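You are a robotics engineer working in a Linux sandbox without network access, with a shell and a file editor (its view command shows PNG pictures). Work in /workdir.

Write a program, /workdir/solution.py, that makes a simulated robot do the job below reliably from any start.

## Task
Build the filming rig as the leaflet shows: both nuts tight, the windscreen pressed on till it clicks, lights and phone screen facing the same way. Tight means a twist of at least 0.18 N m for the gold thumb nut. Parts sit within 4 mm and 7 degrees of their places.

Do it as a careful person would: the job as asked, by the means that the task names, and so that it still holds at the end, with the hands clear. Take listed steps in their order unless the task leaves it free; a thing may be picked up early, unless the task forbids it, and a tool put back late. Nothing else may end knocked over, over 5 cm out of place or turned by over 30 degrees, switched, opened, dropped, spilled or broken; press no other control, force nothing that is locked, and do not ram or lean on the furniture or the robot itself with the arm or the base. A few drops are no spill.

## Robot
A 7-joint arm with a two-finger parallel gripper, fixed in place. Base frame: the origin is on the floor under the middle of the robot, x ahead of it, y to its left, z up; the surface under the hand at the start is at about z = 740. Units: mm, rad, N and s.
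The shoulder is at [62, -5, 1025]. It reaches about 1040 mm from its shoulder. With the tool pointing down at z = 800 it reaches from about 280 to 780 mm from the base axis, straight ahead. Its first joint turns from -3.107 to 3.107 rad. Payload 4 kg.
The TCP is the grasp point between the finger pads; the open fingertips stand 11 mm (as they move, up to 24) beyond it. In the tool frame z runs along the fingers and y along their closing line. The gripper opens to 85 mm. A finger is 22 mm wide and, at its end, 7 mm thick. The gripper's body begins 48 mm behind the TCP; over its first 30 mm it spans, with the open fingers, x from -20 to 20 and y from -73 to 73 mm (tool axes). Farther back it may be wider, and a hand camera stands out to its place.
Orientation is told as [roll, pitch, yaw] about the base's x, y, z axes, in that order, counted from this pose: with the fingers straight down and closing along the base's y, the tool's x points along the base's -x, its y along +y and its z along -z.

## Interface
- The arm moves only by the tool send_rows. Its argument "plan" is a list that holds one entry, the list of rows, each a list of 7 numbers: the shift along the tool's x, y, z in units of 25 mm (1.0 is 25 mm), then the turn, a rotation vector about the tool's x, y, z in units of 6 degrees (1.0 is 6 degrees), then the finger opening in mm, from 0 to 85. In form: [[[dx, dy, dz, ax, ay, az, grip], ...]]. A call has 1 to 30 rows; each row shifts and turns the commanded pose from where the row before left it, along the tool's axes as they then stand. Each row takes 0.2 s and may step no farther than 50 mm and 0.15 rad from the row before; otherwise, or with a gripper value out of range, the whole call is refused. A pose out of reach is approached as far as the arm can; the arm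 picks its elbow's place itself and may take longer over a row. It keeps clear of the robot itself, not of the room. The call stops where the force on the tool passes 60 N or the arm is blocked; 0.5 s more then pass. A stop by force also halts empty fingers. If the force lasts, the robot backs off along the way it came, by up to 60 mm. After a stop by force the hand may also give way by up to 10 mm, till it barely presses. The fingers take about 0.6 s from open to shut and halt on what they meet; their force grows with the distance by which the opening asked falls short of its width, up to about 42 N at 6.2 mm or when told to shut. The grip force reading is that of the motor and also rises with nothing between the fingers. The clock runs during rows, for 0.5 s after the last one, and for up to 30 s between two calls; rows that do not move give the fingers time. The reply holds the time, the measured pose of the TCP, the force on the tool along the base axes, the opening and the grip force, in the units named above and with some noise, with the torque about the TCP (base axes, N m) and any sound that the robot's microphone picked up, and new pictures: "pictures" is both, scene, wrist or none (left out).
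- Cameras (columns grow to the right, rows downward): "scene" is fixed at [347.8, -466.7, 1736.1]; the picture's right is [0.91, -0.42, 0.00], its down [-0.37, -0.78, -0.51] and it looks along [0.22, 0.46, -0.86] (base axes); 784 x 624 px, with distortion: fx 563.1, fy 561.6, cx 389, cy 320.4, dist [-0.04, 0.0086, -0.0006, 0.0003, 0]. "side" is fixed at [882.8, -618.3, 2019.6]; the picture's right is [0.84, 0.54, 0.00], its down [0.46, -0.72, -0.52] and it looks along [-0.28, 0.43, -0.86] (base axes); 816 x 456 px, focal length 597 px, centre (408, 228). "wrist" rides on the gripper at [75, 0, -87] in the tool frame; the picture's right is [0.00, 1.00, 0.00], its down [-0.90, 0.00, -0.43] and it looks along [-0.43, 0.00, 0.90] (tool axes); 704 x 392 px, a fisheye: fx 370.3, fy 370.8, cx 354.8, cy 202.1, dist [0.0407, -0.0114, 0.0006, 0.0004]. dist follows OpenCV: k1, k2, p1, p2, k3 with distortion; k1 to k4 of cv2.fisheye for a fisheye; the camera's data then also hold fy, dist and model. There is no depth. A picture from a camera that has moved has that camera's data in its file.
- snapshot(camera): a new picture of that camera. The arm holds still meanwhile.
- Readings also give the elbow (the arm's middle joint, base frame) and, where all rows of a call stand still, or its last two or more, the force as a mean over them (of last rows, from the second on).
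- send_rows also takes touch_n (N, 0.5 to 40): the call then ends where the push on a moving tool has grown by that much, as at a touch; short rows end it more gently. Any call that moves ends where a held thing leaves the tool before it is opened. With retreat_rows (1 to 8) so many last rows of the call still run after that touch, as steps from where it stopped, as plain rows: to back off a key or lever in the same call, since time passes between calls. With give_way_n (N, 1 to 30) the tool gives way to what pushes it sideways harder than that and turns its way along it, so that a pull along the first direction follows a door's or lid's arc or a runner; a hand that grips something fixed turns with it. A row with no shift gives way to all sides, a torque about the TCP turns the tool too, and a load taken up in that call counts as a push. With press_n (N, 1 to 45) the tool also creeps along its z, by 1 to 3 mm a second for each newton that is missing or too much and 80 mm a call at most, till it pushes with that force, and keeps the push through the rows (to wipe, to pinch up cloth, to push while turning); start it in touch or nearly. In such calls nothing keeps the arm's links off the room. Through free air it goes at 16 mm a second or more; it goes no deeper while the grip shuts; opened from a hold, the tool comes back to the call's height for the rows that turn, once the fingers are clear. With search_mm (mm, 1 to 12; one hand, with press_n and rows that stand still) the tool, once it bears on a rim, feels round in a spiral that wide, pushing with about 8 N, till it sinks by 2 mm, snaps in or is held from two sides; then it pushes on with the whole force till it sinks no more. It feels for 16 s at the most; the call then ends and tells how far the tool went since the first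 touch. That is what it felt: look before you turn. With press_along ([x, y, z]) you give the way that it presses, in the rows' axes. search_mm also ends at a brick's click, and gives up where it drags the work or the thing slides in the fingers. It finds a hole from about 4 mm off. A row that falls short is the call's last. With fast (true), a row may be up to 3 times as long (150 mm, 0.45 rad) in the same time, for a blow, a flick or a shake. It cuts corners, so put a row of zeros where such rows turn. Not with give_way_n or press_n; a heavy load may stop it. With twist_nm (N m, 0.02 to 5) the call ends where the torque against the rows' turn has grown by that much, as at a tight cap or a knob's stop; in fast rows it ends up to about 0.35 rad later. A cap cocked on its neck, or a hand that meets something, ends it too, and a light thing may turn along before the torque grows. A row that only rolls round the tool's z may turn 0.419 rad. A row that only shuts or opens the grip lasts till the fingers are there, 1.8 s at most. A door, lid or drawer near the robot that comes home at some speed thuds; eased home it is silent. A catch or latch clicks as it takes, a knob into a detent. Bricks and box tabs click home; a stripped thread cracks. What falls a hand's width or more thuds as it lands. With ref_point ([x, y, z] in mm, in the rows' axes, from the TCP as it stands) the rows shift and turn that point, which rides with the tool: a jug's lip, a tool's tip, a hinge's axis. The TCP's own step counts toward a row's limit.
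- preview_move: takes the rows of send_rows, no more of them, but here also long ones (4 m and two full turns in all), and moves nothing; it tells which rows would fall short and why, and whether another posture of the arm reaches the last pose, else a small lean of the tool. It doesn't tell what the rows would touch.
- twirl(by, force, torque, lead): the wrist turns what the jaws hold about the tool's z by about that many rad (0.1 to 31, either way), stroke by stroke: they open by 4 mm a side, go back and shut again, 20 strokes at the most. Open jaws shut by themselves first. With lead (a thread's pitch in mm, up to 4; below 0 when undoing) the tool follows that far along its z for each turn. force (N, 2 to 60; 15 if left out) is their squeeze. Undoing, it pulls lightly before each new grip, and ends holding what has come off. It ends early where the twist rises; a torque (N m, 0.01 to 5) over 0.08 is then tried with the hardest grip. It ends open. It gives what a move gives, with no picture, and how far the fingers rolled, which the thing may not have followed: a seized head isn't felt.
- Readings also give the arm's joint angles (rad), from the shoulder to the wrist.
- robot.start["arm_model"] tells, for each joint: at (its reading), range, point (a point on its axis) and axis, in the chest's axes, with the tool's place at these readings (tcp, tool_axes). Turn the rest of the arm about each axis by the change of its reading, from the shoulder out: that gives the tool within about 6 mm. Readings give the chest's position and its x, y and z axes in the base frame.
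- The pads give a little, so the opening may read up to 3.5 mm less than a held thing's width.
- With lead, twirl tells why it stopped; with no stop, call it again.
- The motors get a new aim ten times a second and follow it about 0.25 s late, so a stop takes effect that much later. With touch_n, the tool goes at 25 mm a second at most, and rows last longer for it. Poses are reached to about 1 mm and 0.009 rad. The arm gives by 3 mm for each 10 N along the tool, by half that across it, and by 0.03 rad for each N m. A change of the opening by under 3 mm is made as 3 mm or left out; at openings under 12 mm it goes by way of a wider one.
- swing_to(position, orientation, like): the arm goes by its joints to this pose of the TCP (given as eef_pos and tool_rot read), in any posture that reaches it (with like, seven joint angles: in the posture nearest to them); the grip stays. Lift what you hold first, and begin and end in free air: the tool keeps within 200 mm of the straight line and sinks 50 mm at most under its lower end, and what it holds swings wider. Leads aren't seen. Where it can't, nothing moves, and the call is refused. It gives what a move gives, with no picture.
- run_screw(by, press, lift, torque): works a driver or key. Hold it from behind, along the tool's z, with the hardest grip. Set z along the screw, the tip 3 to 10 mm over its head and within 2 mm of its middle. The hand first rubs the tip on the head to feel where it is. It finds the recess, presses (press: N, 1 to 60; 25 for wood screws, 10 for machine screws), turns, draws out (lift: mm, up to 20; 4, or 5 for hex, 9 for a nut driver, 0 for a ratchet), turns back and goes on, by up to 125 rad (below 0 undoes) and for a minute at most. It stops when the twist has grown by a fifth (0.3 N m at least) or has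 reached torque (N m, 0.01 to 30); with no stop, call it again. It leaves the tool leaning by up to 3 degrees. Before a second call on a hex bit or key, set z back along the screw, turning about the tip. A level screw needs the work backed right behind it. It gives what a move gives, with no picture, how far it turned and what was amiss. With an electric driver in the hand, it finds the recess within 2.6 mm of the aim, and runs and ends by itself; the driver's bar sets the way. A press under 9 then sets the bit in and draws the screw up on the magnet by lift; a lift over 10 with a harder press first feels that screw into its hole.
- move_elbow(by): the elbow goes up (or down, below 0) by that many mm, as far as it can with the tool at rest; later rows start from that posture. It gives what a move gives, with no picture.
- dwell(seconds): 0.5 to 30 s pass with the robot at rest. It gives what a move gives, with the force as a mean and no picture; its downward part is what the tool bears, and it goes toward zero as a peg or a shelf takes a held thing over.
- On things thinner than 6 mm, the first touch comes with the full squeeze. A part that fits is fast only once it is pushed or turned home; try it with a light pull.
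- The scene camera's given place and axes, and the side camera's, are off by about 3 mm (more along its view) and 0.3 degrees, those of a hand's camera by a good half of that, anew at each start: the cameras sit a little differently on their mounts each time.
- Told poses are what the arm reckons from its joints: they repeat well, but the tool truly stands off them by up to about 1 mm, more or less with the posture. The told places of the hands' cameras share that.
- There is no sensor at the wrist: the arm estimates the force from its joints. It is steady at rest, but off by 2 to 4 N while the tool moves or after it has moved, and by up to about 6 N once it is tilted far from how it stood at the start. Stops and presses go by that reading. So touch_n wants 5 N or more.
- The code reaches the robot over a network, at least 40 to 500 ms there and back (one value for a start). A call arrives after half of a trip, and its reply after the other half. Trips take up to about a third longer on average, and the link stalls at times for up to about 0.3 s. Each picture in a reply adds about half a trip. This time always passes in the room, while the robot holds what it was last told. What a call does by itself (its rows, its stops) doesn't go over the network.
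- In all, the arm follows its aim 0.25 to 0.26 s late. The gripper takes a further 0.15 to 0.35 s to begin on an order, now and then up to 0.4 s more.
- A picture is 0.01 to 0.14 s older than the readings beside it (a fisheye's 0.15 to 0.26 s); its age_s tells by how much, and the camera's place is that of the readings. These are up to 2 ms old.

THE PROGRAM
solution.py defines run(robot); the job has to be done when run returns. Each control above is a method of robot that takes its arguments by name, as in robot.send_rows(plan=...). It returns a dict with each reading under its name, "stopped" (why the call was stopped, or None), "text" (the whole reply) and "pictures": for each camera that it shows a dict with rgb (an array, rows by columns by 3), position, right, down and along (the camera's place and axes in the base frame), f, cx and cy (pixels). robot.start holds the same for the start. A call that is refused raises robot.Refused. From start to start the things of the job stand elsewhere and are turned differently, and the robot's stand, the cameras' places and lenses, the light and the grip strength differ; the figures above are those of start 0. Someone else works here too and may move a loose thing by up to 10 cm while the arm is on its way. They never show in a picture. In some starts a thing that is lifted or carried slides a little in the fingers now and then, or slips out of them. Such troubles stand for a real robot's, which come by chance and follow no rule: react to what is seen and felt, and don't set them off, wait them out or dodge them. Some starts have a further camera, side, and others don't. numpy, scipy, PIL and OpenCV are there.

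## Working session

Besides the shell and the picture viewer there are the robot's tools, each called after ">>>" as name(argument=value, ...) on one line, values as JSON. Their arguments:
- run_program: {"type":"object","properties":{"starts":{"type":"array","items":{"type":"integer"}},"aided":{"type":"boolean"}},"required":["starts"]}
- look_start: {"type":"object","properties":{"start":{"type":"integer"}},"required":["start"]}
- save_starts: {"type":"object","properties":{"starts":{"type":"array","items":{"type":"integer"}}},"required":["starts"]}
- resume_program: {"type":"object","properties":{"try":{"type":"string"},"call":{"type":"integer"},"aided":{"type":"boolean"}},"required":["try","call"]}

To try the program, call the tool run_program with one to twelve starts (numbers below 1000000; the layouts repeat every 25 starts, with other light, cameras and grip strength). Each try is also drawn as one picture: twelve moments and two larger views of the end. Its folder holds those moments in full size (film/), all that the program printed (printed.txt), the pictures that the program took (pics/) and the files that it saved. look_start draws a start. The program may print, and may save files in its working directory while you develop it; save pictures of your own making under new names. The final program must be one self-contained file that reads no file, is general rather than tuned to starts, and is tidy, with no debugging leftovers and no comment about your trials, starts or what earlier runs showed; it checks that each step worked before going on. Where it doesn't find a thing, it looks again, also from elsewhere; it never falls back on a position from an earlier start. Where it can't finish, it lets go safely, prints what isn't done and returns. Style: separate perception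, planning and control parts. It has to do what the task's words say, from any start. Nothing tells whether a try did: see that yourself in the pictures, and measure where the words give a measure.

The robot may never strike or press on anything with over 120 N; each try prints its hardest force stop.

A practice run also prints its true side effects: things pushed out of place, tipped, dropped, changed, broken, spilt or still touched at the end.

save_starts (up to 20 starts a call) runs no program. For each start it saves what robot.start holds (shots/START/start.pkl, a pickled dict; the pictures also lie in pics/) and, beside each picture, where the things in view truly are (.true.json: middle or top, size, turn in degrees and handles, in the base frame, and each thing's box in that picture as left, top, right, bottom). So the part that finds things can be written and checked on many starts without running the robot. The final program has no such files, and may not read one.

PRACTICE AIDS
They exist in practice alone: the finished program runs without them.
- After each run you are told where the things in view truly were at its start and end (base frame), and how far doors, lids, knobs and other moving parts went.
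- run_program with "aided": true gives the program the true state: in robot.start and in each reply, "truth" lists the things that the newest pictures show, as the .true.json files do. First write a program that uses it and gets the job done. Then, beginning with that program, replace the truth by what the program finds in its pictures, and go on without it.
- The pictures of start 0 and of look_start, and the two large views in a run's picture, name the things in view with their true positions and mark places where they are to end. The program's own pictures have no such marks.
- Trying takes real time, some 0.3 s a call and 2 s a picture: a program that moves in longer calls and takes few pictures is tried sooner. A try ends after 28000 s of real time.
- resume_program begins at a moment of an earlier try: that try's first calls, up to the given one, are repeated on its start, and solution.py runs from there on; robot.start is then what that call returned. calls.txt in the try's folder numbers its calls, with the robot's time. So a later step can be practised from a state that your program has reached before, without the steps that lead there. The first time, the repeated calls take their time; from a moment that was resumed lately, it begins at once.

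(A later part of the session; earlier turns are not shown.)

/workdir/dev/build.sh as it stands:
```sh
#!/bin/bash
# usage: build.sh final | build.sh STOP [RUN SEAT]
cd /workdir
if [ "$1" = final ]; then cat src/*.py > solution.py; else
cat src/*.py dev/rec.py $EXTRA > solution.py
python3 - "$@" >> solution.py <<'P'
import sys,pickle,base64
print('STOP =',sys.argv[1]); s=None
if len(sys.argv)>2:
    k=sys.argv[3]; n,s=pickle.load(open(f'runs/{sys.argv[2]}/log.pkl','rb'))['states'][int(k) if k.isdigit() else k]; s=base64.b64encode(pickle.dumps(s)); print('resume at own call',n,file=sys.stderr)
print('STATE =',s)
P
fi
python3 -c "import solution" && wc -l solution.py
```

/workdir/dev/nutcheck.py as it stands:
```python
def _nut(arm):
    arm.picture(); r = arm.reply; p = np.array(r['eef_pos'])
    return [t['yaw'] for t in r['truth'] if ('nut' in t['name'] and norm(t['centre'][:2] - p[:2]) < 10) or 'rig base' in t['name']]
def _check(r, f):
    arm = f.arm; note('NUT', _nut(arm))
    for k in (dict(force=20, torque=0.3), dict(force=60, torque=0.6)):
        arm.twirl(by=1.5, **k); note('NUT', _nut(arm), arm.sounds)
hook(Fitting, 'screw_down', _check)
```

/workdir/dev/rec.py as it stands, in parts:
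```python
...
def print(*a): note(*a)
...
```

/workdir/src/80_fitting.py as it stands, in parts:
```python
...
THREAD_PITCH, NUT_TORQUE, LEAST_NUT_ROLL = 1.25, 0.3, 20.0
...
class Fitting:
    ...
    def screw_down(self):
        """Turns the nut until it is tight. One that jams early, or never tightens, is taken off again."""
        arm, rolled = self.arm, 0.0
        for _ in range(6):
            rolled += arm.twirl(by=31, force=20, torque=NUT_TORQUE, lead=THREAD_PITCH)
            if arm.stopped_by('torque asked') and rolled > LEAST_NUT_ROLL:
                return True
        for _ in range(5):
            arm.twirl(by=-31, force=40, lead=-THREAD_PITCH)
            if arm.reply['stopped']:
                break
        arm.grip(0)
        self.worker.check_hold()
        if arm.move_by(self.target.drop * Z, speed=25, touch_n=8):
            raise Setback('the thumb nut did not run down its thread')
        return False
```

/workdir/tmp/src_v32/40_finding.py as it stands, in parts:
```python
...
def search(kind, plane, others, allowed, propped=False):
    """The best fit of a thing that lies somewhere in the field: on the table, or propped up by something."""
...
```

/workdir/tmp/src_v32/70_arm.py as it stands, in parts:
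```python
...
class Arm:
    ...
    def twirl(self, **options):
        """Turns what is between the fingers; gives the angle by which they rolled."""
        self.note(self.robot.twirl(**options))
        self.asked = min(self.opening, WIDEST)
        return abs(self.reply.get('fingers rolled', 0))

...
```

```bash
cd /workdir; dev/build.sh final; for r in runs/039_*; do echo "# $r"; grep -E "NUT|twirl|Setback|HOOK|SOUND" $r/notes.txt | sed 's/the twist at the wrist rose to the torque asked for/TQ/; s/^\[[0-9]*\] *//' | tr '\n' '|' | cut -c1-900; echo; done
```

```text
3067 solution.py
# runs/039_start242
twirl 14.66 None|twirl 15.71 None|twirl 7.4 TQ|NUT [63.0, -152.0]|twirl 0.02 TQ|NUT [63.0, -152.0] []|twirl 1.5 None|NUT [63.0, -152.0] []|twirl 14.84 None|twirl 15.71 None|twirl 7.4 TQ|NUT [63.0, 180.0]|twirl 1.5 None|NUT [63.0, 180.0] []|twirl 1.5 None|NUT [63.0, 179.0] []|

# runs/039_start243
twirl 14.66 None|twirl 15.71 None|twirl 7.59 TQ|NUT [55.0, -176.0]|twirl 0.02 TQ|NUT [55.0, 179.0] []|twirl 1.5 None|NUT [55.0, 175.0] []|twirl 15.53 None|twirl 15.71 None|twirl 6.51 TQ|NUT [55.0, -144.0]|twirl 0.02 TQ|NUT [55.0, -145.0] []|twirl 1.5 None|NUT [55.0, -145.0] []|

# runs/039_start244
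twirl 16.41 None|twirl 15.71 None|twirl 5.62 TQ|NUT [116.0, 103.0]|twirl 0.61 TQ|NUT [116.0, 103.0] []|twirl 1.5 None|NUT [116.0, 102.0] []|twirl 16.23 None|twirl 12.57 None|twirl 8.76 TQ|NUT [116.0, 112.0]|twirl 0.04 TQ|NUT [116.0, 112.0] []|twirl 1.5 None|NUT [116.0, 111.0] []|

# runs/039_start245
SOUND thud|Setback: the battery slipped out of the fingers.|twirl 16.41 None|twirl 15.53 None|twirl 8.54 None|twirl 0.02 TQ|NUT [161.0, 26.0]|twirl 0.02 TQ|NUT [161.0, 26.0] []|twirl 1.5 None|NUT [161.0, 26.0] []|twirl 16.06 None|twirl 15.71 None|twirl 6.6 TQ|NUT [162.0, -150.0]|twirl 1.5 None|NUT [162.0, -150.0] []|twirl 1.5 None|NUT [162.0, -150.0] []|

# runs/039_start246
twirl 15.71 None|twirl 15.71 None|twirl 6.49 TQ|NUT [179.0, 168.0]|twirl 0.04 TQ|NUT [179.0, 167.0] []|twirl 1.5 None|NUT [179.0, 167.0] []|twirl 15.01 None|twirl 12.57 None|twirl 10.11 TQ|NUT [179.0, 151.0]|twirl 0.0 TQ|NUT [179.0, 150.0] []|twirl 1.5 None|NUT [179.0, 150.0] []|

# runs/039_start247
twirl 16.23 None|twirl 15.71 None|twirl 5.62 TQ|NUT [50.0, -156.0]|twirl 0.02 TQ|NUT [50.0, -156.0] []|twirl 1.5 None|NUT [50.0, -156.0] []|twirl 16.58 None|twirl 15.71 None|twirl 5.6 TQ|NUT [50.0, -19.0]|twirl 0.02 TQ|NUT [50.0, -19.0] []|twirl 1.5 None|NUT [50.0, -19.0] []|
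```

```bash
cd /workdir && python3 - <<'E'
import glob,re
tot=[];odd=[]
for f in sorted(glob.glob('runs/*/notes.txt')):
    s=0;seq=[]
    for l in open(f):
        m=re.search(r'twirl ([\d.]+) (.*)',l)
        if m: s+=float(m[1]); seq.append((float(m[1]),m[2][:30] if 'asked' not in m[2] else 'TQ'))
        if 'screwed' in l and seq:
            tot.append(round(s,1))
            if not 36.5<s<38.6 or sum(x[1]!='None' for x in seq)!=1: odd.append((f[5:-10],round(s,1),seq))
        if 'screwed' in l or '=== seat' in l: s=0;seq=[]
print(len(tot),sorted(tot)[:8],sorted(tot)[-8:])
for o in odd[-25:]: print(o)
E
grep -n "seat 0\|seat 1\|SOUND\|Setback\|take\|CHANGES" runs/039_start245/notes.txt | cut -c1-140 | head -14
```

```text
139 [37.0, 37.0, 37.0, 37.2, 37.2, 37.2, 37.2, 37.2] [39.5, 39.5, 39.6, 40.3, 40.5, 40.5, 41.8, 42.9]
('022_start142', 38.8, [(15.18, 'None'), (15.71, 'None'), (7.92, 'TQ')])
('023_start142', 42.9, [(16.75, 'None'), (15.53, 'None'), (10.61, 'None'), (0.02, 'TQ')])
('025_start128', 41.8, [(15.88, 'None'), (15.71, 'None'), (9.15, 'None'), (1.06, 'TQ')])
('029_start203', 39.5, [(17.98, 'None'), (15.71, 'None'), (5.78, 'TQ')])
('029_start207', 39.2, [(14.66, 'None'), (15.71, 'None'), (8.87, 'TQ')])
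('030_start213', 39.5, [(14.84, 'None'), (15.71, 'None'), (8.9, 'None'), (0.02, 'TQ')])
('030_start220', 39.6, [(15.01, 'None'), (15.71, 'None'), (8.9, 'None'), (0.02, 'TQ')])
('030_start220', 40.3, [(17.63, 'None'), (12.57, 'None'), (10.11, 'TQ')])
('031_start221', 38.7, [(14.49, 'None'), (12.57, 'None'), (11.61, 'TQ')])
('031_start222', 38.9, [(15.36, 'None'), (15.71, 'None'), (7.85, 'TQ')])
('032_start232', 40.5, [(15.36, 'None'), (15.71, 'None'), (9.44, 'TQ')])
('033_start236', 39.1, [(15.01, 'None'), (12.57, 'None'), (11.5, 'None'), (0.04, 'TQ')])
('033_start237', 38.7, [(16.41, 'None'), (15.71, 'None'), (6.58, 'TQ')])
('039_start245', 40.5, [(16.41, 'None'), (15.53, 'None'), (8.54, 'None'), (0.02, 'TQ')])
5:[19] take fill light cost 0.64 w 62 tilt 45 up-tilt 45
13:[40] === seat 0 battery t 103.6 cpu 38.17
14:[40] take battery cost 0.15 w 46 tilt 0 up-tilt 0
22:[61] SOUND thud
23:[62] Setback: the battery slipped out of the fingers.
27:[68]   CHANGES [['microphone mount'], []]
28:[68] === seat 0 battery t 158.8 cpu 42.73
29:[68] take battery cost 0.01 w 46 tilt 8 up-tilt 8
44:[100] === seat 1 bar t 208.0 cpu 44.47
45:[100] take bar cost 0.0 w 30 tilt 0 up-tilt 0
59:[124] take thumb nut cost 0.0 w 28 tilt 0 up-tilt 0
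81:[152] take thumb nut cost 0.0 w 28 tilt 0 up-tilt 0
```

```bash
cd /workdir && python3 - <<'E'
p='src/80_fitting.py'; s=open(p).read()
a='''        """Turns the nut until it is tight. One that jams early, or never tightens, is taken off again."""'''
b='''        """Turns the nut until it is tight; since the twist reading is noisy, last strokes with the hardest grip make
        sure of that. A nut that jams early, or never tightens, is taken off again."""'''
c='''rolled > LEAST_NUT_ROLL:
                return True'''
d='''rolled > LEAST_NUT_ROLL:
                arm.twirl(by=3, force=60, torque=2 * NUT_TORQUE)
                return True'''
if a in s and c in s:
    open(p,'w').write(s.replace(a,b).replace(c,d))
E
grep -n "def screw_down" -A10 src/80_fitting.py; EXTRA=dev/nutcheck.py dev/build.sh 4
```

```text
202:    def screw_down(self):
203-        """Turns the nut until it is tight; since the twist reading is noisy, last strokes with the hardest grip make
204-        sure of that. A nut that jams early, or never tightens, is taken off again."""
205-        arm, rolled = self.arm, 0.0
206-        for _ in range(6):
207-            rolled += arm.twirl(by=31, force=20, torque=NUT_TORQUE, lead=THREAD_PITCH)
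208-            if arm.stopped_by('torque asked') and rolled > LEAST_NUT_ROLL:
209-                arm.twirl(by=3, force=60, torque=2 * NUT_TORQUE)
210-                return True
211-        for _ in range(5):
212-            arm.twirl(by=-31, force=40, lead=-THREAD_PITCH)
3178 solution.py
```

>>> run_program(starts=[243,248,249,250,251,252], aided=true)

```text
start 243: the program ran to its end; ended at 765 s after 143 calls; force stops 0; side effects: none; picture: runs/040_start243/film.png
truly, at the start (base frame, mm): filming rig base middle [357.0, 378.0, 786.0], turned 56.0 degrees; white battery pack middle [179.0, 449.0, 752.0], turned -40.0 degrees; pink rig bar middle [458.0, 558.0, 748.0], turned -43.0 degrees; stand ring light middle [716.0, 200.0, 827.0], turned -135.0 degrees; blue phone cradle middle [658.0, 327.0, 773.0], turned -55.0 degrees; grey fill light middle [736.0, 144.0, 751.0], turned 128.0 degrees; red microphone mount middle [470.0, 160.0, 760.0], turned -15.0 degrees; black pop shield middle [525.0, 390.0, 806.0], turned -135.0 degrees; purple phone middle [122.0, 826.0, 814.0], turned 37.0 degrees; yellow light filter middle [163.0, 770.0, 780.0], turned 37.0 degrees; silver pencil microphone middle [191.0, 733.0, 797.0], turned 37.0 degrees; gold thumb nut middle [447.0, 248.0, 747.0], turned -165.0 degrees; gold thumb nut middle [528.0, 277.0, 747.0], turned -126.0 degrees; orange windscreen middle [84.0, 622.0, 760.0], turned -90.0 degrees
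truly, at the end (base frame, mm): filming rig base middle [357.0, 378.0, 786.0], turned 56.0 degrees; white battery pack middle [357.0, 378.0, 766.0], turned -124.0 degrees; pink rig bar middle [357.0, 379.0, 814.0], turned -124.0 degrees; stand ring light middle [716.0, 200.0, 827.0], turned -135.0 degrees; blue phone cradle middle [658.0, 327.0, 773.0], turned -55.0 degrees; grey fill light middle [736.0, 144.0, 751.0], turned 128.0 degrees; red microphone mount middle [470.0, 160.0, 760.0], turned -15.0 degrees; black pop shield middle [525.0, 390.0, 806.0], turned -135.0 degrees; purple phone middle [122.0, 826.0, 814.0], turned 37.0 degrees; yellow light filter middle [163.0, 770.0, 780.0], turned 37.0 degrees; silver pencil microphone middle [191.0, 733.0, 797.0], turned 37.0 degrees; gold thumb nut middle [396.0, 436.0, 829.0], turned -178.0 degrees; gold thumb nut middle [318.0, 320.0, 829.0], turned 25.0 degrees; orange windscreen middle [84.0, 622.0, 760.0], turned -90.0 degrees; peg block middle [620.0, 295.0, 751.0], turned -45.0 degrees
[143]   seated thumb nut 0.40(0.68/0.70/31) [ 0.4  -0.54 -2.83] [-0.15 -0.4  -0.  ]  T[ 2.  -1.8 -3.9] t0

start 248: the program ran to its end; ended at 908 s after 200 calls; force stops 0; side effects: none; picture: runs/040_start248/film.png
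truly, at the start (base frame, mm): filming rig base middle [498.0, 313.0, 786.0], turned -71.0 degrees; white battery pack middle [761.0, 596.0, 752.0], turned 60.0 degrees; pink rig bar middle [695.0, 315.0, 748.0], turned -94.0 degrees; stand ring light middle [653.0, -216.0, 827.0], turned -172.0 degrees; blue phone cradle middle [451.0, -209.0, 773.0], turned 178.0 degrees; grey fill light middle [667.0, -36.0, 780.0], turned -46.0 degrees; red microphone mount middle [369.0, -125.0, 760.0], turned -72.0 degrees; black pop shield middle [615.0, 51.0, 806.0], turned -172.0 degrees; purple phone middle [530.0, 597.0, 814.0], turned -25.0 degrees; yellow light filter middle [500.0, 534.0, 780.0], turned -25.0 degrees; silver pencil microphone middle [480.0, 493.0, 797.0], turned -25.0 degrees; gold thumb nut middle [578.0, 117.0, 747.0], turned -33.0 degrees; gold thumb nut middle [536.0, -137.0, 747.0], turned 162.0 degrees; orange windscreen middle [404.0, 671.0, 760.0], turned -163.0 degrees; slotted block middle [504.0, 542.0, 752.0], turned 65.0 degrees
truly, at the end (base frame, mm): filming rig base middle [481.0, 308.0, 786.0], turned -61.0 degrees; white battery pack middle [481.0, 308.0, 766.0], turned 119.0 degrees; pink rig bar middle [481.0, 308.0, 814.0], turned -61.0 degrees; stand ring light middle [653.0, -216.0, 827.0], turned -172.0 degrees; blue phone cradle middle [451.0, -209.0, 773.0], turned 178.0 degrees; grey fill light middle [667.0, -36.0, 780.0], turned -46.0 degrees; red microphone mount middle [369.0, -125.0, 760.0], turned -72.0 degrees; black pop shield middle [615.0, 51.0, 806.0], turned -172.0 degrees; purple phone middle [530.0, 597.0, 814.0], turned -25.0 degrees; yellow light filter middle [500.0, 534.0, 780.0], turned -25.0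 degrees; silver pencil microphone middle [480.0, 493.0, 797.0], turned -25.0 degrees; gold thumb nut middle [447.0, 369.0, 829.0], turned -76.0 degrees; gold thumb nut middle [515.0, 247.0, 829.0], turned 176.0 degrees; orange windscreen middle [404.0, 671.0, 760.0], turned -163.0 degrees; slotted block middle [504.0, 542.0, 752.0], turned 65.0 degrees
[200]   seated thumb nut 0.52(0.83/0.71/48) [ 0.08 -0.09 -0.69] [-1.37 -0.6   0.01]  T[ 0.9  0.1 -0.4] t0

start 249: the program ran to its end; ended at 810 s after 188 calls; force stops 0; side effects: none; picture: runs/040_start249/film.png
truly, at the start (base frame, mm): filming rig base middle [553.0, 40.0, 786.0], turned -90.0 degrees; white battery pack middle [399.0, 107.0, 752.0], turned -23.0 degrees; pink rig bar middle [688.0, 50.0, 748.0], turned -83.0 degrees; stand ring light middle [597.0, -415.0, 827.0], turned -180.0 degrees; blue phone cradle middle [437.0, -20.0, 773.0], turned -98.0 degrees; grey fill light middle [479.0, -397.0, 751.0], turned -70.0 degrees; red microphone mount middle [506.0, -276.0, 760.0], turned 108.0 degrees; black pop shield middle [597.0, -145.0, 806.0], turned -180.0 degrees; purple phone middle [593.0, 367.0, 814.0], turned -13.0 degrees; yellow light filter middle [577.0, 299.0, 780.0], turned -13.0 degrees; silver pencil microphone middle [567.0, 254.0, 797.0], turned -13.0 degrees; gold thumb nut middle [683.0, -222.0, 747.0], turned 90.0 degrees; gold thumb nut middle [531.0, -115.0, 747.0], turned 7.0 degrees; orange windscreen middle [720.0, 319.0, 760.0], turned -114.0 degrees; slotted block middle [579.0, 308.0, 752.0], turned 77.0 degrees
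truly, at the end (base frame, mm): filming rig base middle [568.0, 42.0, 786.0], turned -99.0 degrees; white battery pack middle [568.0, 42.0, 766.0], turned -99.0 degrees; pink rig bar middle [567.0, 42.0, 814.0], turned -99.0 degrees; stand ring light middle [597.0, -415.0, 827.0], turned -180.0 degrees; blue phone cradle middle [437.0, -20.0, 773.0], turned -98.0 degrees; grey fill light middle [479.0, -397.0, 751.0], turned -70.0 degrees; red microphone mount middle [506.0, -276.0, 760.0], turned 108.0 degrees; black pop shield middle [597.0, -145.0, 806.0], turned -180.0 degrees; purple phone middle [593.0, 367.0, 814.0], turned -13.0 degrees; yellow light filter middle [577.0, 299.0, 780.0], turned -13.0 degrees; silver pencil microphone middle [567.0, 254.0, 797.0], turned -13.0 degrees; gold thumb nut middle [557.0, -27.0, 829.0], turned 69.0 degrees; gold thumb nut middle [579.0, 111.0, 829.0], turned 16.0 degrees; orange windscreen middle [720.0, 319.0, 760.0], turned -114.0 degrees; peg block middle [597.0, -280.0, 751.0], turned -90.0 degrees; filming rig leaflet middle [888.0, 36.0, 873.0], turned -89.0 degrees
[188]   seated thumb nut 0.41(0.64/0.71/48) [-0.09 -0.36 -0.63] [-1.35 -0.    0.  ]  T[ 0.8 -0.3 -1.3] t0

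start 250: the program ran to its end; ended at 722 s after 141 calls; force stops 0; side effects: none; picture: runs/040_start250/film.png
truly, at the start (base frame, mm): filming rig base middle [517.0, 259.0, 786.0], turned -175.0 degrees; white battery pack middle [485.0, 478.0, 752.0], turned 11.0 degrees; pink rig bar middle [707.0, 116.0, 748.0], turned -87.0 degrees; stand ring light middle [597.0, -315.0, 827.0], turned -180.0 degrees; blue phone cradle middle [460.0, -249.0, 773.0], turned 67.0 degrees; grey fill light middle [493.0, -2.0, 751.0], turned -13.0 degrees; red microphone mount middle [675.0, -370.0, 760.0], turned -107.0 degrees; black pop shield middle [597.0, -45.0, 806.0], turned -180.0 degrees; purple phone middle [602.0, 494.0, 814.0], turned 17.0 degrees; yellow light filter middle [622.0, 427.0, 780.0], turned 17.0 degrees; silver pencil microphone middle [635.0, 383.0, 797.0], turned 17.0 degrees; gold thumb nut middle [660.0, -162.0, 747.0], turned 88.0 degrees; gold thumb nut middle [708.0, -176.0, 747.0], turned -169.0 degrees; orange windscreen middle [654.0, 560.0, 760.0], turned -175.0 degrees; peg block middle [597.0, -180.0, 751.0], turned -90.0 degrees
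truly, at the end (base frame, mm): filming rig base middle [517.0, 259.0, 786.0], turned -175.0 degrees; white battery pack middle [517.0, 259.0, 766.0], turned -175.0 degrees; pink rig bar middle [517.0, 259.0, 814.0], turned -175.0 degrees; stand ring light middle [597.0, -315.0, 827.0], turned -180.0 degrees; blue phone cradle middle [460.0, -249.0, 773.0], turned 67.0 degrees; grey fill light middle [493.0, -2.0, 751.0], turned -13.0 degrees; red microphone mount middle [675.0, -370.0, 760.0], turned -107.0 degrees; black pop shield middle [597.0, -45.0, 806.0], turned -180.0 degrees; purple phone middle [602.0, 494.0, 814.0], turned 17.0 degrees; yellow light filter middle [622.0, 427.0, 780.0], turned 17.0 degrees; silver pencil microphone middle [635.0, 383.0, 797.0], turned 17.0 degrees; gold thumb nut middle [587.0, 265.0, 829.0], turned 77.0 degrees; gold thumb nut middle [447.0, 253.0, 829.0], turned -177.0 degrees; orange windscreen middle [654.0, 560.0, 760.0], turned -175.0 degrees; slotted block middle [619.0, 436.0, 752.0], turned 107.0 degrees; filming rig leaflet middle [872.0, 46.0, 873.0], turned -82.0 degrees
[141]   seated thumb nut 0.48(0.79/0.68/48) [ 0.43  0.12 -0.96] [-1.28 -0.54 -0.  ]  T[-0.1 -0.7 -1.2] t0

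start 251: the program ran to its end; ended at 889 s after 197 calls; force stops 0; side effects: none; picture: runs/040_start251/film.png
truly, at the start (base frame, mm): filming rig base middle [562.0, 214.0, 786.0], turned 79.0 degrees; white battery pack middle [346.0, 356.0, 752.0], turned 6.0 degrees; pink rig bar middle [704.0, 388.0, 748.0], turned 88.0 degrees; stand ring light middle [634.0, -232.0, 827.0], turned 169.0 degrees; blue phone cradle middle [412.0, 28.0, 773.0], turned 23.0 degrees; grey fill light middle [396.0, -76.0, 751.0], turned -84.0 degrees; red microphone mount middle [570.0, -196.0, 760.0], turned 84.0 degrees; black pop shield middle [684.0, 33.0, 806.0], turned 169.0 degrees; purple phone middle [617.0, 526.0, 814.0], turned -16.0 degrees; yellow light filter middle [598.0, 458.0, 780.0], turned -16.0 degrees; silver pencil microphone middle [585.0, 414.0, 797.0], turned -16.0 degrees; gold thumb nut middle [470.0, -238.0, 747.0], turned 151.0 degrees; gold thumb nut middle [447.0, 92.0, 747.0], turned 158.0 degrees; orange windscreen middle [475.0, 367.0, 760.0], turned -14.0 degrees; peg block middle [659.0, -99.0, 751.0], turned -101.0 degrees; filming rig leaflet middle [862.0, 19.0, 873.0], turned -90.0 degrees
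truly, at the end (base frame, mm): filming rig base middle [577.0, 214.0, 786.0], turned 70.0 degrees; white battery pack middle [577.0, 214.0, 766.0], turned 70.0 degrees; pink rig bar middle [577.0, 214.0, 814.0], turned 70.0 degrees; stand ring light middle [634.0, -232.0, 827.0], turned 169.0 degrees; blue phone cradle middle [412.0, 28.0, 773.0], turned 23.0 degrees; grey fill light middle [386.0, 526.0, 751.0], turned -113.0 degrees; red microphone mount middle [351.0, -364.0, 760.0], turned 118.0 degrees; black pop shield middle [684.0, 33.0, 806.0], turned 169.0 degrees; purple phone middle [617.0, 526.0, 814.0], turned -16.0 degrees; yellow light filter middle [598.0, 458.0, 780.0], turned -16.0 degrees; silver pencil microphone middle [585.0, 414.0, 797.0], turned -16.0 degrees; gold thumb nut middle [602.0, 279.0, 829.0], turned 180.0 degrees; gold thumb nut middle [553.0, 148.0, 829.0], turned 160.0 degrees; orange windscreen middle [475.0, 367.0, 760.0], turned -14.0 degrees; peg block middle [659.0, -99.0, 751.0], turned -101.0 degrees; filming rig leaflet middle [862.0, 19.0, 873.0], turned -90.0 degrees
[197]   seated thumb nut 0.33(0.74/0.53/33) [ 0.43 -0.14 -1.57] [-0.34  0.39 -0.  ]  T[-0.7 -0.8 -1.4] t0

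start 252: the program ran to its end; ended at 878 s after 178 calls; force stops 0; side effects: none; picture: runs/040_start252/film.png
truly, at the start (base frame, mm): filming rig base middle [560.0, 144.0, 786.0], turned -83.0 degrees; white battery pack middle [407.0, 218.0, 752.0], turned -14.0 degrees; pink rig bar middle [701.0, 116.0, 748.0], turned -94.0 degrees; stand ring light middle [597.0, -315.0, 827.0], turned 180.0 degrees; blue phone cradle middle [515.0, -98.0, 773.0], turned 137.0 degrees; grey fill light middle [433.0, -22.0, 751.0], turned -158.0 degrees; red microphone mount middle [714.0, -150.0, 760.0], turned -19.0 degrees; black pop shield middle [597.0, -45.0, 806.0], turned 180.0 degrees; purple phone middle [584.0, 441.0, 814.0], turned -4.0 degrees; yellow light filter middle [580.0, 371.0, 780.0], turned -4.0 degrees; silver pencil microphone middle [577.0, 325.0, 797.0], turned -4.0 degrees; gold thumb nut middle [438.0, -128.0, 747.0], turned 117.0 degrees; gold thumb nut middle [429.0, 98.0, 747.0], turned -155.0 degrees; orange windscreen middle [576.0, 503.0, 760.0], turned -78.0 degrees; slotted block middle [580.0, 380.0, 752.0], turned 86.0 degrees
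truly, at the end (base frame, mm): filming rig base middle [588.0, 146.0, 786.0], turned -67.0 degrees; white battery pack middle [588.0, 146.0, 766.0], turned -67.0 degrees; pink rig bar middle [588.0, 145.0, 814.0], turned -67.0 degrees; stand ring light middle [597.0, -315.0, 827.0], turned 180.0 degrees; blue phone cradle middle [515.0, -98.0, 773.0], turned 137.0 degrees; grey fill light middle [346.0, 405.0, 781.0], turned 67.0 degrees; red microphone mount middle [714.0, -150.0, 760.0], turned -19.0 degrees; black pop shield middle [597.0, -45.0, 806.0], turned 180.0 degrees; purple phone middle [584.0, 441.0, 814.0], turned -4.0 degrees; yellow light filter middle [580.0, 371.0, 780.0], turned -4.0 degrees; silver pencil microphone middle [577.0, 325.0, 797.0], turned -4.0 degrees; gold thumb nut middle [615.0, 82.0, 829.0], turned 99.0 degrees; gold thumb nut middle [560.0, 210.0, 829.0], turned -171.0 degrees; orange windscreen middle [576.0, 503.0, 760.0], turned -78.0 degrees; slotted block middle [580.0, 380.0, 752.0], turned 86.0 degrees; filming rig leaflet middle [870.0, 255.0, 873.0], turned -89.0 degrees
[178]   seated thumb nut 0.48(0.78/0.69/48) [-0.21  0.57 -0.6 ] [ 0.91  0.82 -0.01]  T[0.2 1.4 0.4] t0
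```

```bash
cd /workdir; dev/build.sh final; for r in runs/040_*; do echo "# $r"; grep -E "NUT|twirl|Setback|HOOK|SOUND" $r/notes.txt | sed 's/the twist at the wrist rose to the torque asked for/TQ/; s/^\[[0-9]*\] *//' | tr '\n' '|' | cut -c1-900; echo; done
```

```text
3069 solution.py
# runs/040_start243
twirl 15.18 None|twirl 15.71 None|twirl 6.95 TQ|twirl 3.0 None|NUT [55.0, -178.0]|twirl 0.04 TQ|NUT [56.0, -178.0] []|twirl 1.5 None|NUT [56.0, -178.0] []|twirl 16.06 None|twirl 12.57 None|twirl 11.9 TQ|twirl 3.0 None|NUT [56.0, 25.0]|twirl 0.02 TQ|NUT [56.0, 27.0] []|twirl 1.5 None|NUT [56.0, 25.0] []|

# runs/040_start248
twirl 14.31 None|twirl 15.71 None|twirl 7.85 TQ|twirl 3.0 None|NUT [-61.0, 177.0]|twirl 1.03 TQ|NUT [-61.0, 176.0] []|twirl 1.5 None|NUT [-61.0, 176.0] []|twirl 14.66 None|twirl 15.71 None|twirl 7.4 TQ|twirl 3.0 None|NUT [-61.0, -76.0]|twirl 0.04 TQ|NUT [-61.0, -76.0] []|twirl 1.5 None|NUT [-61.0, -76.0] []|

# runs/040_start249
twirl 16.23 None|twirl 15.71 None|twirl 5.6 TQ|twirl 3.0 None|NUT [-99.0, 16.0]|twirl 1.03 TQ|NUT [-99.0, 16.0] []|twirl 1.5 None|NUT [-99.0, 15.0] []|twirl 14.84 None|twirl 15.71 None|twirl 7.4 TQ|twirl 3.0 None|NUT [-99.0, 69.0]|twirl 0.04 TQ|NUT [-99.0, 69.0] []|twirl 1.5 None|NUT [-99.0, 69.0] []|

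# runs/040_start250
twirl 15.01 None|twirl 12.57 None|twirl 10.11 TQ|twirl 3.0 None|NUT [-175.0, -177.0]|twirl 0.04 TQ|NUT [-175.0, -177.0] []|twirl 1.5 None|NUT [-175.0, -177.0] []|twirl 15.01 None|twirl 15.71 None|twirl 6.96 TQ|twirl 3.0 None|NUT [-175.0, 77.0]|twirl 0.04 TQ|NUT [-175.0, 77.0] []|twirl 1.5 None|NUT [-175.0, 77.0] []|

# runs/040_start251
twirl 14.14 None|twirl 15.71 None|twirl 7.85 TQ|twirl 3.0 None|NUT [70.0, 180.0]|twirl 0.04 TQ|NUT [70.0, 180.0] []|twirl 1.5 None|NUT [70.0, 180.0] []|twirl 14.84 None|twirl 12.57 None|twirl 11.08 None|twirl 0.02 TQ|twirl 3.0 None|NUT [70.0, 160.0]|twirl 0.52 TQ|NUT [70.0, 160.0] []|twirl 1.5 None|NUT [70.0, 160.0] []|

# runs/040_start252
twirl 16.23 None|twirl 15.71 None|twirl 5.62 TQ|twirl 3.0 None|NUT [-67.0, 99.0]|twirl 0.04 TQ|NUT [-67.0, 99.0] []|twirl 1.5 None|NUT [-67.0, 99.0] []|twirl 14.31 None|twirl 15.71 None|twirl 7.85 TQ|twirl 3.0 None|NUT [-67.0, -171.0]|twirl 0.04 TQ|NUT [-67.0, -171.0] []|twirl 1.5 None|NUT [-67.0, -171.0] []|
```

```bash
cd /workdir && cp -r src tmp/src_v33 && cmp <(cat src/*.py) solution.py && echo final && head -14 solution.py && python3 - <<'E'
import ast,re,collections
src=open('solution.py').read(); t=ast.parse(src)
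words=collections.Counter(re.findall(r'[A-Za-z_]\w*',src))
defs=[n.name for n in ast.walk(t) if isinstance(n,(ast.FunctionDef,ast.ClassDef))]
for n in t.body:
    if isinstance(n,ast.Assign): defs+=[x.id for tg in n.targets for x in ast.walk(tg) if isinstance(x,ast.Name)]
    if isinstance(n,(ast.Import,ast.ImportFrom)): defs+=[(a.asname or a.name) for a in n.names]
print('unused:',[d for d in defs if words[d]<2 and not d.startswith('__')])
for f in ast.walk(t):
    if isinstance(f,ast.FunctionDef):
        loads={x.id for x in ast.walk(f) if isinstance(x,ast.Name) and isinstance(x.ctx,ast.Load)}
        st={x.id for x in ast.walk(f) if isinstance(x,ast.Name) and isinstance(x.ctx,ast.Store)}|{a.arg for a in f.args.args}
        u=st-loads-{'_','self'}
        if u: print('unused local',f.name,u)
print('longest line',max(map(len,src.splitlines())))
E
grep -nE "open\(|pickle|truth|\.json|imwrite|\.save|TODO|debug|print\(" solution.py | cut -c1-150; grep -niE "\b(trial|tries? showed|start [0-9]|earlier run|practice)" solution.py | cut -c1-150
```

```text
final
"""Builds the filming rig of the leaflet."""
import contextlib
import copy
import functools
import itertools
import math
from dataclasses import dataclass, field, replace

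import cv2
import numpy as np
from scipy.linalg import block_diag
from scipy.spatial.transform import Rotation

# =====================================================================================
unused: []
unused local lying_guesses {'score'}
longest line 134
2957:            print('Not done: the base of the rig was not found, so nothing was built.')
2964:        print(f'Not done: these parts are not fitted: {left}.' if left else 'The rig is built.')
2973:                print(f'Setback: {trouble}.')
2145:    trial, costs, awkward = world.with_moved(world.the(BASE), base_frame)[0], [], []
2146:    for seat in trial.open_seats():
2147:        targets, spare = seat_targets(trial, seat), trial.loose(seat.kind)
2148:        cost, thing = 2 * crowding(seat_room(trial, seat) / 1.5 - 2), spare[0]
2151:            plans = [(TransferPlanner(trial, thing).best(targets, limit), thing) for thing in spare]
2154:                awkward.append(world.things[trial.things.index(thing)])
2155:                frames = (frame for place in free_places(trial, thing, 2)
2157:                plan = next((relay for frame in frames for relay in relays(trial, thing, [frame], targets, 10)), None)
2159:            elif plan and is_stored(thing) and hemmed_in(trial, thing, plan.grasp):
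2198:    trial = world.with_moved(world.the(BASE), base_frame)[0]
2199:    for seat in trial.open_seats():
2200:        if seat_room(trial, seat) < 4:
2202:        thing = trial.loose(seat.kind)[0]
2203:        thing.frame, thing.seat = seat_targets(trial, seat)[0].frame, seat
```

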